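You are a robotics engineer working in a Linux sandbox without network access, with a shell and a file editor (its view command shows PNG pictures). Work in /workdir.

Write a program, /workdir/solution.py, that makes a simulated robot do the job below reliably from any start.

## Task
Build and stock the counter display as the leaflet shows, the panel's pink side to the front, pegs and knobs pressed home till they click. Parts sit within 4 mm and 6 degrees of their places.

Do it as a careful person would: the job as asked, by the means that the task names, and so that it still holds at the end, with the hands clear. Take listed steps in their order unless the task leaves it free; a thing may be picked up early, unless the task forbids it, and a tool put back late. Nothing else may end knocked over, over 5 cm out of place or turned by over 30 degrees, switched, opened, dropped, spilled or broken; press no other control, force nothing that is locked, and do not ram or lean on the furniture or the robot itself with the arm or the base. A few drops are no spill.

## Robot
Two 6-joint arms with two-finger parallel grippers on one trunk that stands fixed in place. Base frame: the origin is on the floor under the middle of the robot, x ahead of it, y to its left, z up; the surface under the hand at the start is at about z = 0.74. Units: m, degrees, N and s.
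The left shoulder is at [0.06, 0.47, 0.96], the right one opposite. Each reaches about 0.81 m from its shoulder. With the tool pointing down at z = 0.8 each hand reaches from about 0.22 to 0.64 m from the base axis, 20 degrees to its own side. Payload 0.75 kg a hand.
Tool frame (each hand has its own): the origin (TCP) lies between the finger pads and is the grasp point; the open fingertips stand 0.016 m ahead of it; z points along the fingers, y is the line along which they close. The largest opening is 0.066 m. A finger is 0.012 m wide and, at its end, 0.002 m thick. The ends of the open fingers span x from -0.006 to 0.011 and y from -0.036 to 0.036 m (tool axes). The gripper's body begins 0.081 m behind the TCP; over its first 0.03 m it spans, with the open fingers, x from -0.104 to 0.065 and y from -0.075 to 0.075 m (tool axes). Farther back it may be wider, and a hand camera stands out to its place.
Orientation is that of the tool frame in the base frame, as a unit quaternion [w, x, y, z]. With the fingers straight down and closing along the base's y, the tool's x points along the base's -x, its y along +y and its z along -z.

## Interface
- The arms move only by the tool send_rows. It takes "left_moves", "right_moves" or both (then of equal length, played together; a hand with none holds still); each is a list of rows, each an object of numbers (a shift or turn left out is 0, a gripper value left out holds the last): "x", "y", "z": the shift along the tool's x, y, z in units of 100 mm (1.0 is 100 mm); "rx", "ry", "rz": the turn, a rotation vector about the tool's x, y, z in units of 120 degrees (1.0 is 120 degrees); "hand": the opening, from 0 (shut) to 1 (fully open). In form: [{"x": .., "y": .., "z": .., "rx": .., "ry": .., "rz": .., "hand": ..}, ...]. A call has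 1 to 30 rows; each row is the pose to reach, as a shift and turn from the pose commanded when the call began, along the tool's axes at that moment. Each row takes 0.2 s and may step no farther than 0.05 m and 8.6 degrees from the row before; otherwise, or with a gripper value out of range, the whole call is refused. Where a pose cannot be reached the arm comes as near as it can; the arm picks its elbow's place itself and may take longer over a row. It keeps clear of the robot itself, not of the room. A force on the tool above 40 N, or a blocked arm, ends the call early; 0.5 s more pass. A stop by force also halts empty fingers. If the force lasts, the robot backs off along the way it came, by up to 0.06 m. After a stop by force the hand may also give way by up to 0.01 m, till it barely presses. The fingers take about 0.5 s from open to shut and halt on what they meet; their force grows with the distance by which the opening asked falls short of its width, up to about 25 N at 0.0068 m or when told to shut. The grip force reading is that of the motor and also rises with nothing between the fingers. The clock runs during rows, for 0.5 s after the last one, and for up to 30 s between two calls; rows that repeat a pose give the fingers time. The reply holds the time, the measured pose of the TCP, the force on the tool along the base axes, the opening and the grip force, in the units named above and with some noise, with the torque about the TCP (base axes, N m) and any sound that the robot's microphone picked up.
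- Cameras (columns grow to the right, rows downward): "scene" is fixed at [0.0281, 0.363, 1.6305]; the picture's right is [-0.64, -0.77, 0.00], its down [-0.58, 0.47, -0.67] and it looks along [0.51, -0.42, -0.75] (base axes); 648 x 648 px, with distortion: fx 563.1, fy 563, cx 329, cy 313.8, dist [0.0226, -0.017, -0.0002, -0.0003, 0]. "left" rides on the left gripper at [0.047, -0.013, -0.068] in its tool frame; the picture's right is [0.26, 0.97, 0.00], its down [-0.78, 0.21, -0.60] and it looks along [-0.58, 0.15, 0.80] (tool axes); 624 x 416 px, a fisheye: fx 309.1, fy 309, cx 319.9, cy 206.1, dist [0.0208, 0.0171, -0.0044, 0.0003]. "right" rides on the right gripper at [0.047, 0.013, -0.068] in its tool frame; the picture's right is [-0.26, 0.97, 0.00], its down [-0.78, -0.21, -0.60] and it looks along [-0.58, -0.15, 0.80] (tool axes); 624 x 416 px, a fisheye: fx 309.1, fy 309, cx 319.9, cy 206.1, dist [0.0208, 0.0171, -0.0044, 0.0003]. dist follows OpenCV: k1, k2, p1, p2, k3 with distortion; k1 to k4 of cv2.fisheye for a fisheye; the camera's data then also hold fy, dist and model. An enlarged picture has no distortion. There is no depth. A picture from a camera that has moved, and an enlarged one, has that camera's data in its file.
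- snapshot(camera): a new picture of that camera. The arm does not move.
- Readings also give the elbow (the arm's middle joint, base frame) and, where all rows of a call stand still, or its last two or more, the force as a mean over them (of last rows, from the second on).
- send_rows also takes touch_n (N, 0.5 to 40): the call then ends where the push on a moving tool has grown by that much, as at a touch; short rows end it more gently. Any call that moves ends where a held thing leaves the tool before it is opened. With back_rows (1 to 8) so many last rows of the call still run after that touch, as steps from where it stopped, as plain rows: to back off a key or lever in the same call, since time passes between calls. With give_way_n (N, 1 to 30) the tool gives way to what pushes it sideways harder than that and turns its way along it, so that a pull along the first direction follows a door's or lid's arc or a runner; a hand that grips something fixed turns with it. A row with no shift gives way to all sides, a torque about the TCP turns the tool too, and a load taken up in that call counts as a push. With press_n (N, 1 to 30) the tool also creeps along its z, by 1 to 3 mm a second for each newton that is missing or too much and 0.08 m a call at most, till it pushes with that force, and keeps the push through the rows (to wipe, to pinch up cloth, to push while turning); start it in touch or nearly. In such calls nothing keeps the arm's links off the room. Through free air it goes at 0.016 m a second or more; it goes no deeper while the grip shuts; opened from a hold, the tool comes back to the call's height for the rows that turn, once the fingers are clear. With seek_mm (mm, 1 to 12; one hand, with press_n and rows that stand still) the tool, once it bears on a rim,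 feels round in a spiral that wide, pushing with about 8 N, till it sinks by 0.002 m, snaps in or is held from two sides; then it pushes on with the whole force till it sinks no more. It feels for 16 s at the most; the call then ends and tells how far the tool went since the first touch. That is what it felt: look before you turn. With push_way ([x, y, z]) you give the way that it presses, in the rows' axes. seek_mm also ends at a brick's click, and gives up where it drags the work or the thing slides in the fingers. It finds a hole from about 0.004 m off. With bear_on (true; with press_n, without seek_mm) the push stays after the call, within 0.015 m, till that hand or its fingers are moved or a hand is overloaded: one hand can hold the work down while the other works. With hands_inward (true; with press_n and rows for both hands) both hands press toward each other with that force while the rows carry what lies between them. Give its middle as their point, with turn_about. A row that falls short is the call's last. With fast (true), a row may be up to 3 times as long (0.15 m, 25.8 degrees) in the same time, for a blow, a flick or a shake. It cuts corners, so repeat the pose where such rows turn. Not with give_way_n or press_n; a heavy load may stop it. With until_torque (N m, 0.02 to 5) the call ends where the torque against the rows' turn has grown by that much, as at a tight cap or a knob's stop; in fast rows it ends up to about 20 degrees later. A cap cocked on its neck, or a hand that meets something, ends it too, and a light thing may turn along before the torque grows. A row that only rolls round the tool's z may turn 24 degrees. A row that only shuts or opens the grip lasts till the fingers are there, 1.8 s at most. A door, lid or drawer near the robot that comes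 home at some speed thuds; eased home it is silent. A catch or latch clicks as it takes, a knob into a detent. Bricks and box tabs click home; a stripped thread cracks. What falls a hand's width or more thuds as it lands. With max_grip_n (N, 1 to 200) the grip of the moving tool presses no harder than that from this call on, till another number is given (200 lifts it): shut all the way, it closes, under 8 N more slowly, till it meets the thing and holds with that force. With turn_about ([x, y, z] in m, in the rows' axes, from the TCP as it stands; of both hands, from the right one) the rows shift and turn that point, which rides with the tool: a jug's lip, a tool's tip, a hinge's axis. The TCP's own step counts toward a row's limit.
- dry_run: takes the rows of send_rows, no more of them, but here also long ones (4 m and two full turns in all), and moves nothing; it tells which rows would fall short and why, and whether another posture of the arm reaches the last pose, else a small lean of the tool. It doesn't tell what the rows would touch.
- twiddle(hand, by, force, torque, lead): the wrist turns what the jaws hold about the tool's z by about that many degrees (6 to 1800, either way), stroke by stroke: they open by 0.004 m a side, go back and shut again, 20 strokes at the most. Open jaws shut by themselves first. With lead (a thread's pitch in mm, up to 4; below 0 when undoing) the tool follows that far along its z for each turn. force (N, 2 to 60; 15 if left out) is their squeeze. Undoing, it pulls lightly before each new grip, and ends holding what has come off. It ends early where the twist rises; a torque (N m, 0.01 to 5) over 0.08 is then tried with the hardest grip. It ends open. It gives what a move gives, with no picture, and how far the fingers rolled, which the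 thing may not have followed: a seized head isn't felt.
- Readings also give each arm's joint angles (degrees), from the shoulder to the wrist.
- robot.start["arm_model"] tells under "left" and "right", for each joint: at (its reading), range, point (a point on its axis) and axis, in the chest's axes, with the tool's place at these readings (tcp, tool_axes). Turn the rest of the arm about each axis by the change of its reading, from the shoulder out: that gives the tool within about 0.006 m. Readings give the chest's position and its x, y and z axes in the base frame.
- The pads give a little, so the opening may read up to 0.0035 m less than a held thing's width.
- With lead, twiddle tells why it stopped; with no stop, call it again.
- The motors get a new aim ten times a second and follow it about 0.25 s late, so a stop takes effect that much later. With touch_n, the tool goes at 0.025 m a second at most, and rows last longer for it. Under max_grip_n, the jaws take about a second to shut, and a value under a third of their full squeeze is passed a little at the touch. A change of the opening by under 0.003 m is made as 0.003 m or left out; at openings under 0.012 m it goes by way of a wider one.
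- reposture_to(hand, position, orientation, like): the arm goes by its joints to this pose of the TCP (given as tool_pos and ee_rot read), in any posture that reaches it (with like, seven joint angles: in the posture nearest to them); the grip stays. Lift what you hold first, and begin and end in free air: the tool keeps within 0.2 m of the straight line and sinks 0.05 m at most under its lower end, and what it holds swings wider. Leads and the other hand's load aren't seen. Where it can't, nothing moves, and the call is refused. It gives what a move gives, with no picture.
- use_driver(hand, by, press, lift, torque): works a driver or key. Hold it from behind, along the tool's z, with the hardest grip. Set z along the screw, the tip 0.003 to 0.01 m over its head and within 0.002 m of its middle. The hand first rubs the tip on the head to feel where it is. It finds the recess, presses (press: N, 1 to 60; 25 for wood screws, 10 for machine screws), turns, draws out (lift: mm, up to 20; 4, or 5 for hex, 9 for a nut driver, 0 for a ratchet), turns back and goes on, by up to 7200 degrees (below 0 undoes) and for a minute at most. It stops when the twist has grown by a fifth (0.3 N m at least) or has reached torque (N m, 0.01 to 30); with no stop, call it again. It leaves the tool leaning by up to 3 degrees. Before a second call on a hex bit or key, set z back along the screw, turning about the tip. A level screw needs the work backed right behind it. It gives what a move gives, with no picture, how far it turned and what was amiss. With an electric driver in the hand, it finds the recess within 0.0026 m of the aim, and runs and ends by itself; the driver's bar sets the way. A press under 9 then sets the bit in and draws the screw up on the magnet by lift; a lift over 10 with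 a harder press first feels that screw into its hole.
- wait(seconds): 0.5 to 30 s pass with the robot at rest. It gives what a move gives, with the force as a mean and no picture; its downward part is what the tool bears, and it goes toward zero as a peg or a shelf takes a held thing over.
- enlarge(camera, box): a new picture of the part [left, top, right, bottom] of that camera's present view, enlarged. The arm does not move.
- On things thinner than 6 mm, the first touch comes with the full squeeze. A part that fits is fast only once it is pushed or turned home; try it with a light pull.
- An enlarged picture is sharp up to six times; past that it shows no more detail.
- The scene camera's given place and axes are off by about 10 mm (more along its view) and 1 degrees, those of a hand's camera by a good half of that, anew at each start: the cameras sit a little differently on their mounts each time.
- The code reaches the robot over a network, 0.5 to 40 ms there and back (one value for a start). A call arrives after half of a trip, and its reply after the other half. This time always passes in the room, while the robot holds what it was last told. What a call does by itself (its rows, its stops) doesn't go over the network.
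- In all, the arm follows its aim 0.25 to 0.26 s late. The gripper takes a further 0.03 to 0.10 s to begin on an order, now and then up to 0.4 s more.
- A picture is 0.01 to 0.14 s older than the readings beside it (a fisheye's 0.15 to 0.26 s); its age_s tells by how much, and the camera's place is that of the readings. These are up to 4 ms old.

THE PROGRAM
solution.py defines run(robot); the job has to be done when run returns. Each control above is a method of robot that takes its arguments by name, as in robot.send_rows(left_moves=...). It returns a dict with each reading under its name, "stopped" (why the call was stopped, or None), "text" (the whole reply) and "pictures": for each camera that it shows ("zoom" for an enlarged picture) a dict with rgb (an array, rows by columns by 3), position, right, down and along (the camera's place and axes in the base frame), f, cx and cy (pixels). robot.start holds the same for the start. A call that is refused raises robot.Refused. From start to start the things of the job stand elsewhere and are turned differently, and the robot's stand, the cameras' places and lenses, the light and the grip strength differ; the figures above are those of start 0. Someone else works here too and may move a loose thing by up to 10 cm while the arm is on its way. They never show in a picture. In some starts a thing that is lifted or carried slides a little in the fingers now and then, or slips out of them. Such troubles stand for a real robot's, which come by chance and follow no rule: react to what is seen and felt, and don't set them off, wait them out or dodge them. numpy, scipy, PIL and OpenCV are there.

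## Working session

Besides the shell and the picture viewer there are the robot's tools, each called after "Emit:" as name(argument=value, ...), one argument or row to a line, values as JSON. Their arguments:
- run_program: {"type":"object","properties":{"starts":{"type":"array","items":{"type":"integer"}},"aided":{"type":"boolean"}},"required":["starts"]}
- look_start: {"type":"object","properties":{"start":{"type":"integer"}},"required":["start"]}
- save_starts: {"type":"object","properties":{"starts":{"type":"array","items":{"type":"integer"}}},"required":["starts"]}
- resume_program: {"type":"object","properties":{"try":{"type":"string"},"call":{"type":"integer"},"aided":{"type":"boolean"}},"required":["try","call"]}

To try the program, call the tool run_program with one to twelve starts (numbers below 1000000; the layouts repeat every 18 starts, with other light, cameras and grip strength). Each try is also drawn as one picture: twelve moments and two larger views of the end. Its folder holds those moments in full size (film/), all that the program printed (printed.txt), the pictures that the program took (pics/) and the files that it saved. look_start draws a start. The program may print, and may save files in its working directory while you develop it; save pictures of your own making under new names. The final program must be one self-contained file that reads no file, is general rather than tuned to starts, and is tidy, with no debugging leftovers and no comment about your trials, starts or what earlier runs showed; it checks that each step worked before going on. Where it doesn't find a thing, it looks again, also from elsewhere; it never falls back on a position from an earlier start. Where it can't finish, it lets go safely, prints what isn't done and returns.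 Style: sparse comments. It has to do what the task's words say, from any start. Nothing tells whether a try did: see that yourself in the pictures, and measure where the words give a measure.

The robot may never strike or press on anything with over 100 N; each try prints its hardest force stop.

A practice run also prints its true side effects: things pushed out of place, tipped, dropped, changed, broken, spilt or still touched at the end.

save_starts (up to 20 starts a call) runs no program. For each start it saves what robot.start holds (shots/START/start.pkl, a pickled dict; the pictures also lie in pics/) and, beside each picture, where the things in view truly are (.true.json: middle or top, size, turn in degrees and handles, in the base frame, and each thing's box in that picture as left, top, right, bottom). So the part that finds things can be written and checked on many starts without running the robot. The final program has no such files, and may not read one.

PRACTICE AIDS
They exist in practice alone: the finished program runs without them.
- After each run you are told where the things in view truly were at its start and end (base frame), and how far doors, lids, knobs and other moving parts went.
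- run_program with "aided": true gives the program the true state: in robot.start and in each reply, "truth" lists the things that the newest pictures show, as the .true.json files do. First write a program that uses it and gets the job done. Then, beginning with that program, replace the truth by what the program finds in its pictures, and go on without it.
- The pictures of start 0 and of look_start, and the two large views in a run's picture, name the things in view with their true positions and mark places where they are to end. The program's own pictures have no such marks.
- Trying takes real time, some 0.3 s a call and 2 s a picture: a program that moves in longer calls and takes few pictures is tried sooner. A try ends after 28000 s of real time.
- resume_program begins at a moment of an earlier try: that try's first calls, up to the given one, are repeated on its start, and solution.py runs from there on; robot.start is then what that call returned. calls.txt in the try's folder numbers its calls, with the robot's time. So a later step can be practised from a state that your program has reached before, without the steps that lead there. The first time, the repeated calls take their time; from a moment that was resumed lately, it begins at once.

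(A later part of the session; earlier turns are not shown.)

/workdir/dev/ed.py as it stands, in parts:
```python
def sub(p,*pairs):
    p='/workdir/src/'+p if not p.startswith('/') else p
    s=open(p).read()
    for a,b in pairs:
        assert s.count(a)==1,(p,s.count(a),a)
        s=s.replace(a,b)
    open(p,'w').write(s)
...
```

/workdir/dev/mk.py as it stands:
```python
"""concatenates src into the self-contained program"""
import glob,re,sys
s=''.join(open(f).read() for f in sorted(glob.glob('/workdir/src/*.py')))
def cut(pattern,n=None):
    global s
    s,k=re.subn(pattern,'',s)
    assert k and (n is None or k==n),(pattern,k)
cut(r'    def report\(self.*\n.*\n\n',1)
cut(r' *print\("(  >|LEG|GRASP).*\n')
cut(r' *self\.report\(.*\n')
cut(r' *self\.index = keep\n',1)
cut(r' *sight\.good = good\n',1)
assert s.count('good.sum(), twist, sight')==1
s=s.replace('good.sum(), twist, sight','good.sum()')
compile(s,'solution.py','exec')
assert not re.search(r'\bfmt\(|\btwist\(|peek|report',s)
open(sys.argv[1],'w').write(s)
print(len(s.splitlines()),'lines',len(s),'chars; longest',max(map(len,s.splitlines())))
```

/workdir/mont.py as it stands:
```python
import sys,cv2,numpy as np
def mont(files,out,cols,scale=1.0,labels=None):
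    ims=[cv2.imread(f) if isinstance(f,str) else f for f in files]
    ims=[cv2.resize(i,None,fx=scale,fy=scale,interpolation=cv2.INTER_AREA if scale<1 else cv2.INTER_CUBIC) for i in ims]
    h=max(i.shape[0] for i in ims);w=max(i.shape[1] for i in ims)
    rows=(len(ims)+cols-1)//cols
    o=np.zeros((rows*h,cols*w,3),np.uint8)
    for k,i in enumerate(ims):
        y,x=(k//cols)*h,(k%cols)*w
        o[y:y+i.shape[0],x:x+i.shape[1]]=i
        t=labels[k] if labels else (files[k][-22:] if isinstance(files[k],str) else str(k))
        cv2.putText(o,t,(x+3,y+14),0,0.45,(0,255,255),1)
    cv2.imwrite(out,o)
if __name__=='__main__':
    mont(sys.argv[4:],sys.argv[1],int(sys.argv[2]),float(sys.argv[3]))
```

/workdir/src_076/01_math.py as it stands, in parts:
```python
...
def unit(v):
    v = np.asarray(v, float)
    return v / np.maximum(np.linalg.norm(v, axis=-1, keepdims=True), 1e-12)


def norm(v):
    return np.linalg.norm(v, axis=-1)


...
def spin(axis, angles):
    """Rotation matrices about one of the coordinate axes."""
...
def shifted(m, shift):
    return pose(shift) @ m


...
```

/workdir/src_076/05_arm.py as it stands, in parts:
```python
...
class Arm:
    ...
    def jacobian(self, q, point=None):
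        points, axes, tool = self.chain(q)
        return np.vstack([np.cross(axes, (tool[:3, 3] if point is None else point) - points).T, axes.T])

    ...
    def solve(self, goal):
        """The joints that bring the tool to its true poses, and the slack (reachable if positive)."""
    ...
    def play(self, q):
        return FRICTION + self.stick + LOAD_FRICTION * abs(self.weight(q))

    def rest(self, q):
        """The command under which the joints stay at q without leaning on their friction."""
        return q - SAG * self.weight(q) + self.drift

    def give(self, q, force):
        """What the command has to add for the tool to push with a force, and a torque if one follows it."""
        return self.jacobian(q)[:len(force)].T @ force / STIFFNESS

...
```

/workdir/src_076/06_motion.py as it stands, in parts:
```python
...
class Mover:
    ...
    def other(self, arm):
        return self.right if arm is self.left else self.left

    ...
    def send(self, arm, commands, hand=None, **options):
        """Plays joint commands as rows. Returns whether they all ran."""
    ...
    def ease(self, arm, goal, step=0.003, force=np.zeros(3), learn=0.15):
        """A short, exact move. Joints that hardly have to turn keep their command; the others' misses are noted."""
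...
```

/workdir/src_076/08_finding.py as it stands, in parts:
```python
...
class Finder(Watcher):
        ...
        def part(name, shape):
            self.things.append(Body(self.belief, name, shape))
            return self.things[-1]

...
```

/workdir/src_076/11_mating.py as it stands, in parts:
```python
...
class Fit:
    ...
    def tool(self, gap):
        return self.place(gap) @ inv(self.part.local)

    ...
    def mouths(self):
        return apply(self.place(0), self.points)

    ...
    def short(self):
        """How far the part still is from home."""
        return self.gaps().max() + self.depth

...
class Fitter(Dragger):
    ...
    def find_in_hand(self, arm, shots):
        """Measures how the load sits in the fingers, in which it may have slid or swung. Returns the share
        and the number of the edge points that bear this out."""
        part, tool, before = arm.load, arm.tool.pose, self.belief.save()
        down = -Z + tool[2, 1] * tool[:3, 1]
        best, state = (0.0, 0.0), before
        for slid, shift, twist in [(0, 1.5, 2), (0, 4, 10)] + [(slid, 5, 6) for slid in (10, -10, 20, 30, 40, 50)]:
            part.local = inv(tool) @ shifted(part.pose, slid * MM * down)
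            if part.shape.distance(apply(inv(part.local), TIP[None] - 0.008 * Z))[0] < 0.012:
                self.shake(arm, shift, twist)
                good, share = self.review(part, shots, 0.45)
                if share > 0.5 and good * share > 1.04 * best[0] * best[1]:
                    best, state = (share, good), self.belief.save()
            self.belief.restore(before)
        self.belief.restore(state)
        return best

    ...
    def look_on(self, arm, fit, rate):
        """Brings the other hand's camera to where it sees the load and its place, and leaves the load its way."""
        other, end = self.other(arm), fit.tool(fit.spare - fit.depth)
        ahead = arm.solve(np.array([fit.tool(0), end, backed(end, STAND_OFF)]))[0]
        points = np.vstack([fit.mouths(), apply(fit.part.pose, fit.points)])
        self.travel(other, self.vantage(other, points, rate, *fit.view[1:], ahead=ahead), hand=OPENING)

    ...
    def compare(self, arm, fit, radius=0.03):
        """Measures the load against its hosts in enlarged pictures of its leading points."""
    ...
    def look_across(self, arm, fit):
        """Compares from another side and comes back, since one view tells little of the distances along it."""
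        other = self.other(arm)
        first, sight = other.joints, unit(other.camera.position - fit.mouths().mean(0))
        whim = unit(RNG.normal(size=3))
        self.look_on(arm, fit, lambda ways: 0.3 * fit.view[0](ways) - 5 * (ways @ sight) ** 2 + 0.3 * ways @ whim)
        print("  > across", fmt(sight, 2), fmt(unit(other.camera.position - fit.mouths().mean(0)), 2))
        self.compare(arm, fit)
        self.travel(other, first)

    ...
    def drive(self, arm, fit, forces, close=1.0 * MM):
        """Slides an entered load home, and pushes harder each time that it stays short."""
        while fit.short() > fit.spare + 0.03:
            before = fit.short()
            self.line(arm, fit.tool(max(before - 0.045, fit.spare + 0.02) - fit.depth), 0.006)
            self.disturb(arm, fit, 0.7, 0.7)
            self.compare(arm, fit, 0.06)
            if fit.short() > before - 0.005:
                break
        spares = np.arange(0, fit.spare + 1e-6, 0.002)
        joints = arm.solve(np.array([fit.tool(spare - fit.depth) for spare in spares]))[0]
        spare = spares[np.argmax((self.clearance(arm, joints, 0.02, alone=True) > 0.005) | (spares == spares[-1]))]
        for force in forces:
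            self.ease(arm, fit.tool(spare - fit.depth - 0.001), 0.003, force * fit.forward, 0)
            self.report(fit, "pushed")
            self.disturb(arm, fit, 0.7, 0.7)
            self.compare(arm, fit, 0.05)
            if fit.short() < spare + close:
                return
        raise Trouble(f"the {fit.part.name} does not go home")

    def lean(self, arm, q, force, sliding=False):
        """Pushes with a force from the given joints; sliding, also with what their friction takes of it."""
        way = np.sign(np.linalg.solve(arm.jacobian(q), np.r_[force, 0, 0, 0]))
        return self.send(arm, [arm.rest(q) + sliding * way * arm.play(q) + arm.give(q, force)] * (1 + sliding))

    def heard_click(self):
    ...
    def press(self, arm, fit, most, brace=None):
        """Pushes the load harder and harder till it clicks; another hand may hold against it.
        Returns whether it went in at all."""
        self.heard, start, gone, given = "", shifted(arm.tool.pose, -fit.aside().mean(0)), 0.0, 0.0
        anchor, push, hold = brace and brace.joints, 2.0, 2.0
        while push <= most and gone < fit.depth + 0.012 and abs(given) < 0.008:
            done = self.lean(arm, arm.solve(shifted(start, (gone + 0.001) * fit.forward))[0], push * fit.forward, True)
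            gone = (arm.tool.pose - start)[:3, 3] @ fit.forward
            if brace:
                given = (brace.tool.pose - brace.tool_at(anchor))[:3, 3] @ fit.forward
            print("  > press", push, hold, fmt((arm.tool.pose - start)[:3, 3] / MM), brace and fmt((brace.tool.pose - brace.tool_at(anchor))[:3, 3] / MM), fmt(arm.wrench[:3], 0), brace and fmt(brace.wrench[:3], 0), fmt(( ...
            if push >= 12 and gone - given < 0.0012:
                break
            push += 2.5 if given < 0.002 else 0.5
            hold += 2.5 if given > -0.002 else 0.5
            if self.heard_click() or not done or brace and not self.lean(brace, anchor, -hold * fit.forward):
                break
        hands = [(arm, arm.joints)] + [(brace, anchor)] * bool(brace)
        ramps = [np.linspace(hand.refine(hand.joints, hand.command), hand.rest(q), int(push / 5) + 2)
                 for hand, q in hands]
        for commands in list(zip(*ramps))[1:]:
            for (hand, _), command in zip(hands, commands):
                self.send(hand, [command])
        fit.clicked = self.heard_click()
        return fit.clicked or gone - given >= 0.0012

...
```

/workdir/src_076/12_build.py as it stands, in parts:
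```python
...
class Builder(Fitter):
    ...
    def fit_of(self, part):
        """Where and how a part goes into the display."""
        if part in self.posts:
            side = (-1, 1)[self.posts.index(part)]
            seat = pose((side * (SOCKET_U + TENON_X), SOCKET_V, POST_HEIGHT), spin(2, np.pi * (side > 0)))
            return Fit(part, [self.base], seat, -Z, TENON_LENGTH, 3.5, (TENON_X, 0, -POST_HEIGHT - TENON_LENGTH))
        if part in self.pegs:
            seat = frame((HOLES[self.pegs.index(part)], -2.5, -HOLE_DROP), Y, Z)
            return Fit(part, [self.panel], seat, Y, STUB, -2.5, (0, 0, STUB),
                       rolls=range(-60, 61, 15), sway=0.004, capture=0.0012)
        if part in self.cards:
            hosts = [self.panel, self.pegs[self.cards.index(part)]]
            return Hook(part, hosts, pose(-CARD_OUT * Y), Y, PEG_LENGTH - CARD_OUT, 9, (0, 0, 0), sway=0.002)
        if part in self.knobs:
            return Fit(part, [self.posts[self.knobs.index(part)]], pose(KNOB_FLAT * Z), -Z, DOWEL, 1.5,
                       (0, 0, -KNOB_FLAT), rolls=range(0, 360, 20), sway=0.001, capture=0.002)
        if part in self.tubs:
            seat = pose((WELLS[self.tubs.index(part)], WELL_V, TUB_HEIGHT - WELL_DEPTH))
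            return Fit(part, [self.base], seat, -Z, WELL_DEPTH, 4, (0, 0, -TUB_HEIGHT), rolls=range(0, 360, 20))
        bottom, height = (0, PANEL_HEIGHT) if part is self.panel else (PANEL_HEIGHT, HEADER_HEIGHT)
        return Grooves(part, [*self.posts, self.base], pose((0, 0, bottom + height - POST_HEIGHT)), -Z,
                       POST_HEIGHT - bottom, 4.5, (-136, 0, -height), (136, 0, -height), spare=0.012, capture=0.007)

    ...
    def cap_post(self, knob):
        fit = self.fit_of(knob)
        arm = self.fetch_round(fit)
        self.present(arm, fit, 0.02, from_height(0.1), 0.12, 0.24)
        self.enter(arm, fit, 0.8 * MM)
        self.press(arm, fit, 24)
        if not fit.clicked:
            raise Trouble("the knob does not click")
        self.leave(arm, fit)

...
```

```bash
cd /workdir; cat > /tmp/e.py <<'E'
from ed import *
sub('11_mating.py',
('''        for force in forces:
            self.ease(arm, fit.tool(spare - fit.depth - 0.001), 0.003, force * fit.forward, 0)''',
'''        for pushes, force in enumerate(forces):
            self.ease(arm, fit.tool(spare - fit.depth - 0.001), 0.003, force * fit.forward, 0)'''),
('''            if fit.short() < spare + close:
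''','''            if fit.short() < spare + close + pushes * MM:
'''),
('''        self.look_on(arm, fit, lambda ways: 0.3 * fit.view[0](ways) - 5 * (ways @ sight) ** 2 + 0.3 * ways @ whim)
        print("  > across", fmt(sight, 2), fmt(unit(other.camera.position - fit.mouths().mean(0)), 2))
        self.compare(arm, fit)
''','''        with contextlib.suppress(NoWay):
            self.look_on(arm, fit, lambda ways: 0.3 * (fit.view[0](ways) + ways @ whim) - 5 * (ways @ sight) ** 2)
            print("  > across", fmt(sight, 2), fmt(unit(other.camera.position - fit.mouths().mean(0)), 2))
            self.compare(arm, fit)
'''),
('''    def lean(self, arm, q, force, sliding=False):
        """Pushes with a force from the given joints; sliding, also with what their friction takes of it."""
        way = np.sign(np.linalg.solve(arm.jacobian(q), np.r_[force, 0, 0, 0]))
        return self.send(arm, [arm.rest(q) + sliding * way * arm.play(q) + arm.give(q, force)] * (1 + sliding))
''','''    def lean(self, arm, q, force, heading=np.zeros(3)):
        """Pushes with a force from the given joints, and with what their friction takes of a move along `heading`."""
        way = np.sign(np.linalg.solve(arm.jacobian(q), np.r_[heading, 0, 0, 0]))
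        return self.send(arm, [arm.rest(q) + way * arm.play(q) + arm.give(q, force)] * (1 + heading.any()))
'''),
('''            done = self.lean(arm, arm.solve(shifted(start, (gone + 0.001) * fit.forward))[0], push * fit.forward, True)
''','''            goal = shifted(start, (gone + 0.001) * fit.forward)
            miss = (goal - arm.tool.pose)[:3, 3]
            heading = 0.001 * fit.forward + max(0, norm(miss) - 0.002) * unit(miss)
            done = self.lean(arm, arm.solve(goal)[0], push * fit.forward, heading)
'''),
('''            if push >= 12 and gone - given < 0.0012:''','''            if brace and push >= 12 and gone - given < 0.0012:'''),
('''        for slid, shift, twist in [(0, 1.5, 2), (0, 4, 10)] + [(slid, 5, 6) for slid in (10, -10, 20, 30, 40, 50)]:
            part.local = inv(tool) @ shifted(part.pose, slid * MM * down)
''','''        changes = [(0, 0, 1.5, 2), (0, 0, 4, 10)] + [(slid, 0, 5, 6) for slid in (10, -10, 20, 30, 40, 50)]
        changes += [(0, rolled, 2, 8) for rolled in (-44, -22, 22, 44) if part.kind == "knob"]
        for slid, rolled, shift, twist in changes:
            part.local = inv(tool) @ shifted(part.pose, slid * MM * down)
            part.local[:3, :3] = spin(1, rolled * DEG) @ part.local[:3, :3]
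'''))
sub('12_build.py',('capture=0.002)','capture=0.0032)'),('self.press(arm, fit, 24)','self.press(arm, fit, 30)'))
E
./py /tmp/e.py; cat src/04_belief.py src/09_handling.py
```

```text
# ---------------------------------------------------------------- what is believed

class Belief:
    """One Gaussian over small corrections to every uncertain pose and joint."""

    def __init__(self, size=210):
        self.cov = np.zeros((size, size))
        self.members = []

    def enrol(self, member, count):
        first = self.members[-1].slot.stop if self.members else 0
        self.members.append(member)
        return slice(first, first + count)

    def reset(self, slot, cov):
        self.cov[slot], self.cov[:, slot] = 0, 0
        self.cov[slot, slot] = cov

    def rewrite(self, slot, rows):
        self.cov[slot] = rows @ self.cov
        self.cov[:, slot] = self.cov @ rows.T

    def learn(self, rows, info, pull, floor):
        shared = self.cov @ rows.T
        gain = shared @ np.linalg.inv(np.eye(len(rows)) + info @ (rows @ shared + floor))
        self.cov -= gain @ info @ shared.T
        self.cov = (self.cov + self.cov.T) / 2
        step = gain @ pull
        for member in self.members:
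            member.correct(step[member.slot])

    def save(self):
        return self.cov.copy(), [(member, dict(vars(member))) for member in self.members]

    def restore(self, saved):
        self.cov = saved[0].copy()
        for member, state in saved[1]:
            vars(member).update(state)


class Body:
    """An uncertain pose, given in the room or in another body."""

    def __init__(self, belief, name, shape=None):
        self.belief, self.name, self.kind, self.shape = belief, name, name.split()[-1], shape
        self.slot = belief.enrol(self, 6)
        self.parent, self.local, self.known = None, np.eye(4), False
        self.origin, self.lost = None, True  # where it was first found, and whether it has to be looked for
        self.beads = shape.beads() if shape else None

    @property
    def pose(self):
        return self.parent.pose @ self.local if self.parent else self.local

    @property
    def position(self):
        return self.pose[:3, 3]

    def rides_on(self, other):
        return self.parent is other or isinstance(self.parent, Body) and self.parent.rides_on(other)

    def correct(self, step):
        if step.any():
            self.local = self.local @ nudge(step)

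    def slope(self):
        """How this body's twist in the room follows the belief's corrections."""
        rows = self.parent.slope() if self.parent else np.zeros((6, len(self.belief.cov)))
        rows[:, self.slot] += adjoint(self.pose)
        return rows

    def slope_from(self, other):
        return adjoint(inv(self.pose)) @ (self.slope() - (other.slope() if other else 0))

    def put(self, place, cov, parent=None, about=None):
        """Starts afresh at a pose in the room; cov is given in the frame `about`."""
        self.parent, self.known = parent, True
        self.local = inv(parent.pose) @ place if parent else place
        self.belief.reset(self.slot, 0)
        self.loosen(cov, about)

    def loosen(self, cov, about=None):
        carry = np.eye(6) if about is None else adjoint(inv(self.pose) @ about)
        self.belief.cov[self.slot, self.slot] += carry @ cov @ carry.T

    def attach(self, parent):
        place = self.pose
        self.belief.rewrite(self.slot, self.slope_from(parent))
        self.parent, self.local = parent, inv(parent.pose) @ place if parent else place

    def doubt(self, other, point=(0, 0, 0)):
        """The covariance of a point of this body against another body, in the room's axes."""
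        rows = self.pose[:3, :3] @ (adjoint(inv(pose(point))) @ self.slope_from(other))[:3]
        return rows @ self.belief.cov @ rows.T

# ---------------------------------------------------------------- handling

TIP = np.array([0.0037, 0, 0.016])  # the middle between the fingertips, in the tool frame
STAND_OFF = 0.045


def pinches(points, closings, ways):
    """Tool poses with the fingertips at the points, closing along the given lines and pointing the given ways."""
    poses = frame(points, ways, closings)
    return np.concatenate([poses, poses @ turn(np.pi * Z)]) @ pose(-TIP)


def leaning(azimuths, tilts):
    return heading(azimuths) * np.sin(tilts)[:, None] - Z * np.cos(tilts)[:, None]


def backed(poses, distance):
    return poses @ pose(-distance * Z)


class Handler(Finder):
    """Takes parts up and sets them down."""

    def comfort(self, arm, stations):
        """Rates sets of tool poses by the arm's postures; -inf where it can't go through them."""
        q, slack = arm.solve(stations)
        smooth = abs(np.diff(q, axis=1)).max((1, 2), initial=0) < 1.2
        lowest = (stations[..., 2, :3] @ arm.palm[:, :3].T - arm.palm[:, 3]).min(-1) + stations[..., 2, 3]
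        stretched = np.maximum(75 * DEG - q[..., 2].min(1), 0)
        score = 2 * np.minimum(slack.min(1), 0.3) - 2 * stretched ** 2 - 10 * np.maximum(stretched - 42 * DEG, 0)
        return np.where((slack.min(1) > 0.02 - 0.015 * self.daring) & smooth & (lowest.min(1) > TABLE), score, -np.inf)

    def fitness(self, arm, stations, width, skip, bonus, most=150, alone=True):
        """Rates sets of tool poses by their comfort and room; -inf where any pose of a set is no good."""
        score = bonus + self.comfort(arm, stations)
        rated = np.full(len(score), -np.inf)
        order = np.argsort(-score)[:np.isfinite(score).sum()]
        for some in np.array_split(order, np.arange(most, len(order), most))[:8]:
            if len(some):
                q = arm.solve(stations[some])[0].reshape(-1, 6)
                room = self.clearance(arm, q, width, None, skip, alone).reshape(len(some), -1).min(1)
                room += self.daring * MM
                rated[some] = np.where(room > 0.0015, score[some] - 0.004 / np.clip(room, 1e-4, 0.02), -np.inf)
            if np.isfinite(rated).sum() > most / 3:
                break
        return rated

    def pick_stations(self, body, grasps, lift):
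        tools = body.pose @ grasps
        return np.stack([backed(tools, STAND_OFF), backed(tools, STAND_OFF / 2), tools, shifted(tools, lift)], -3)

    def place_stations(self, tools, hover):
        return np.stack([shifted(tools, hover), tools, backed(tools, STAND_OFF / 2), backed(tools, STAND_OFF)], -3)

    def choose(self, body, grasps, bonus, opening, lift, targets=None, hover=None, held=None, least=-np.inf):
        """The arm and grasp (with its number) that suit both where a part is and one of the poses it may be given."""
        best, held = (least, None, None, None), grasps if held is None else held
        picks = self.pick_stations(body, grasps, lift)
        for arm in (arm for arm in self.arms if not arm.load):
            score, hand = bonus, arm.hand_beads(opening)[::3]
            for poses, beads, room in ((held, arm.palm, 0.005), (backed(grasps, STAND_OFF), hand, 0.012)):
                gaps = body.shape.distance(apply(poses, beads[:, :3])) - beads[:, 3]
                score = np.where(gaps.min(1) > room, score, -np.inf)
            if targets is not None:
                fair = np.flatnonzero(np.isfinite(score + self.comfort(arm, picks)))
                stations = self.place_stations(targets[:, None] @ held[fair], hover)
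                swing = abs(arm.solve(stations[:, :, 0])[0] - arm.solve(picks[fair, -1])[0])[..., 3:].sum(-1)
                rated = self.fitness(arm, stations.reshape(-1, *stations.shape[2:]), opening, [body],
                                     (score[fair] - 0.06 * swing).ravel(), 400)
                score[fair] = rated.reshape(swing.shape).max(0)
            score = self.fitness(arm, picks, opening, [body], score)
            best = max(best, (score.max(), arm, grasps[score.argmax()], score.argmax()), key=lambda choice: choice[0])
        if best[1] is None:
            raise NoHold(body)
        print("GRASP", body.name, best[1].side, fmt(apply(best[2], TIP) / MM), "z", fmt(best[2][:3, 2], 2), "x", fmt(best[2][:3, 0], 2), round(best[0], 2))
        return best[1:]

    def make_way(self, arm, goal):
        """Parks the other arm if it stands near where this one is going."""
        other = self.other(arm)
        mine = arm.beads(np.linspace(arm.joints, arm.solve(goal)[0], 4)[1:])[0].reshape(-1, 3)
        if cdist(mine, other.beads(other.joints)[0]).min() < 0.14:
            self.park(other)

    def sight(self, camera, body):
        """Looks at a body. Returns the share of its edges that the picture bears out."""
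        found = self.study(self.shoot(camera), body, 0.42)
        return found[0] if found else 0.0

    def approach(self, arm, body, grasp, opening, doubt, radius=None, tolerance=1 * MM):
        """Brings the open fingers round a part, having looked at it from close by."""
        arm.opening, shares = opening, []

        def look(least):
            shot = self.shoot(arm.camera, radius and apply(body.pose @ grasp, TIP), radius)
            found = self.spot(shot, body, [least, doubt + variances(4, 0), doubt + variances(8, 0)], None, 0.42, 0.68)
            shares.append(found[0] if found else 0.0)
            if shares[-1] < 0.15 or len(shares) > 1 and max(shares) < 0.48:
                raise Lost(body)

        edge_on = body in self.cards and body.pose[2, 2] > 0.9
        self.make_way(arm, body.pose @ grasp)
        self.travel(arm, body.pose @ shifted(backed(grasp, STAND_OFF), -0.04 * Y * edge_on), hand=opening)
        look(doubt)
        if edge_on:
            self.line(arm, backed(body.pose @ grasp, STAND_OFF))
        self.line(arm, backed(body.pose @ grasp, 0.022))
        self.settle(arm, backed(body.pose @ grasp, 0.022), TIP, 1.5 * tolerance, 1.5 * DEG, 3, arm.tool.pose[:3, 2])
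        look(0.1 * doubt)
        self.line(arm, body.pose @ grasp, 0.008)
        if self.settle(arm, body.pose @ grasp, TIP, tolerance, 1.0 * DEG, 5) > 3 * tolerance:
            print("  > again", body.name, twist(offset(body.pose @ grasp @ pose(TIP), arm.tool.pose @ pose(TIP))), fmt(arm.joints / DEG, 0))
            self.line(arm, backed(body.pose @ grasp, 0.022))
            self.line(arm, body.pose @ grasp, 0.008)
            self.settle(arm, body.pose @ grasp, TIP, tolerance, 1.0 * DEG, 1)
        print("  > at", body.name, twist(offset(body.pose @ grasp @ pose(TIP), arm.tool.pose @ pose(TIP))), fmt(arm.joints / DEG, 0))

    def clasp(self, arm, body, grasp, thickness, more=0.003, play=2.0, gropes=()):
        """Shuts the fingers on a part, which then rides with the tool. Where they catch on something beside
        the part, they try again with each of the shifts in `gropes`."""
        for shift in (*gropes, None):
            self.send(arm, [arm.rest(arm.joints) + arm.give(arm.joints, -Z)], 0)
            if shift is None or arm.width < thickness + more:
                break
            print("  > grope", arm.width, shift)
            self.grip(arm, arm.opening)
            self.settle(arm, body.pose @ shifted(grasp, shift), TIP, 0.6 * MM, 1.0 * DEG, 5)
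        if not thickness - 0.0042 < arm.width < thickness + more or arm.width < 0.0004:
            self.release(arm)
            raise Trouble(f"the fingers missed the {body.name}")
        body.attach(arm.tool)
        body.local = shifted(body.local, -apply(body.local @ grasp, TIP)[1] * Y)
        body.loosen(variances(np.array([0.5, 0.3, 0.5]) * play, play), arm.tool.pose @ pose(TIP))
        arm.load, arm.held_width = body, min(arm.width, thickness)

    def release(self, arm, doubt=variances(1.0, 1.0), opening=None):
        """Opens the fingers and draws them straight back."""
        body, arm.load = arm.load, None
        if body:
            body.attach(None)
            body.loosen(doubt)
        self.grip(arm, opening or arm.opening)
        self.line(arm, backed(arm.tool.pose, STAND_OFF))

    def best_target(self, arm, targets, hover, bonus=0.0):
        """Of the poses that the load may be given, the one that suits the arm best."""
        stations = self.place_stations(targets @ inv(arm.load.local), hover)
        score = self.fitness(arm, stations, min(arm.opening, arm.width + 0.016), [arm.load], bonus)
        if np.isinf(score.max()):
            raise NoWay(f"no way to set the {arm.load.name} down")
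        return targets[score.argmax()]

    def lift(self, arm, way):
        """Draws the load straight out of its place. Rocks it where it sticks, and puts it back if that is no help."""
        start, name, along = arm.tool.pose, arm.load.name, unit(way)
        rocks = np.vstack([0 * Z] + [size * ring_of(along, 4)[[0, 2, 1, 3]] for size in (0.0015, 0.003, 0.004, 0.002)])
        stuck, gone = 0, 0.0
        while stuck < len(rocks):
            if gone < (0.03 if stuck else 0.012):
                pull = min(1 + 2 * stuck, 11) * along
                self.ease(arm, shifted(start, (gone + 0.007) * along + rocks[stuck]), 0.003, pull, 0)
            else:
                self.line(arm, shifted(start, way), 0.008)
            self.check_hold(arm)
            before, gone = gone, (arm.tool.pose - start)[:3, 3] @ along
            print("  > lift", stuck, fmt((arm.tool.pose - start)[:3, 3] / MM))
            if gone > norm(way) - 0.012:
                return
            stuck += gone < before + 0.0015
        self.line(arm, start, 0.006)
        self.release(arm, variances(2, 1))
        raise Trouble(f"the {name} did not come up")

    def set_down(self, arm, target):
        """Lowers the load to a pose on the table till it bears on it, and lets go."""
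        goal = target @ inv(arm.load.local)
        self.make_way(arm, goal)
        self.travel(arm, shifted(goal, 0.04 * Z))
        self.line(arm, shifted(goal, 0.011 * Z))
        self.check_hold(arm)
        for _ in range(7):
            height = arm.tool.position[2]
            self.ease(arm, shifted(goal, (height - 0.003 - goal[2, 3]) * Z), force=-1.5 * Z, learn=0)
            if arm.tool.position[2] > height - 0.001 and height < goal[2, 3] + 0.009:
                break
        arm.load.shape = BALL if arm.load in self.knobs else arm.load.shape
        self.release(arm, variances(2, 1 if arm.load in self.tubs else 5))
```

```bash
cd /workdir; cat dev/lib.py | head -30; cat solution.py; cp -r src src_077; cd dev; ../py mk.py /workdir/final_new.py && ../py lint.py /workdir/final_new.py | tail
```

```text
import glob,pickle,sys,time,json
sys.path.insert(0,'/workdir')
for _f in sorted(glob.glob('/workdir/src/*.py')): exec(compile(open(_f).read(),_f,'exec'))
np.set_printoptions(precision=4,suppress=True,linewidth=170)
from mont import mont
def campose(p):
    u,_,v=np.linalg.svd(np.column_stack([p['right'],p['down'],p['along']]));return pose(p['position'],u@v)
def overlay(view,sights,sc=1):
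    im=cv2.resize((np.clip(view.rgb,0,1)[...,::-1]*255).astype(np.uint8),None,fx=sc,fy=sc,interpolation=cv2.INTER_CUBIC)
    for s in sights:
        g=getattr(s,'good',np.ones(len(s.pixels)))
        for u,k in zip(s.pixels,g):
            x,y=np.round((u+.5)*sc-.5).astype(int)
            if 0<=x<im.shape[1]-1 and 0<=y<im.shape[0]-1: im[y:y+1+(sc>1),x:x+1+(sc>1)]=(0,255,0) if k>.4 else (0,0,255)
    return im
def refine(builder,p0,sd,groups,iters=8,reach=(6,4,3,3,2,2,2,2),verbose=True):
    """groups: dict(place,spread,shots=[(view,pre,arg,hidden)]); builder(p,arg)->list of (shape,local pose)"""
    names=list(p0);p=np.array([p0[k] for k in names],float);pi=p.copy();n=len(p);sd=np.array([sd.get(k,sd['*']) for k in names])
    for g in groups: g.setdefault('tw',np.zeros(6))
    for it in range(iters):
        rc=reach[min(it,len(reach)-1)];cache={}
        def built(arg):
            if arg not in cache: cache[arg]=[builder(dict(zip(names,p+(1e-3*np.eye(n)[k] if k>=0 else 0))),arg) for k in range(-1,n)]
            return cache[arg]
        N=n+6*len(groups);H=np.zeros((N,N));b=np.zeros(N);H[:n,:n]=np.diag(1/sd**2);b[:n]=(pi-p)/sd**2;rs=[]
        for gi,g in enumerate(groups):
            sl=np.r_[np.arange(n),n+6*gi+np.arange(6)];Pi=np.linalg.inv(g['spread']);H[np.ix_(sl[n:],sl[n:])]+=Pi;b[sl[n:]]-=Pi@g['tw'];g['sights']=[];g['res']=[]
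            for view,pre,arg,hidden in g['shots']:
                B=built(arg);ss=[]
                for j,(sh,loc) in enumerate(B[0]):
import sys; sys.path.insert(0,'/workdir/dev')
from harness import *
def run(robot):
    w=begin(robot,Builder);lib.TRIES=6
    print(steps(w,w.steps()))
2905 lines 147909 chars; longest 120
unknown attrs [('Refused', 1071), ('Refused', 2872), ('Refused', 2883), ('Refused', 2889), ('enlarge', 1220), ('equations', 167), ('reposture_to', 1069), ('send_rows', 1036), ('snapshot', 1220), ('start', 921), ('start', 1208), ('stop', 645)]
never read ['run']
unused globals ['run']
long []
```

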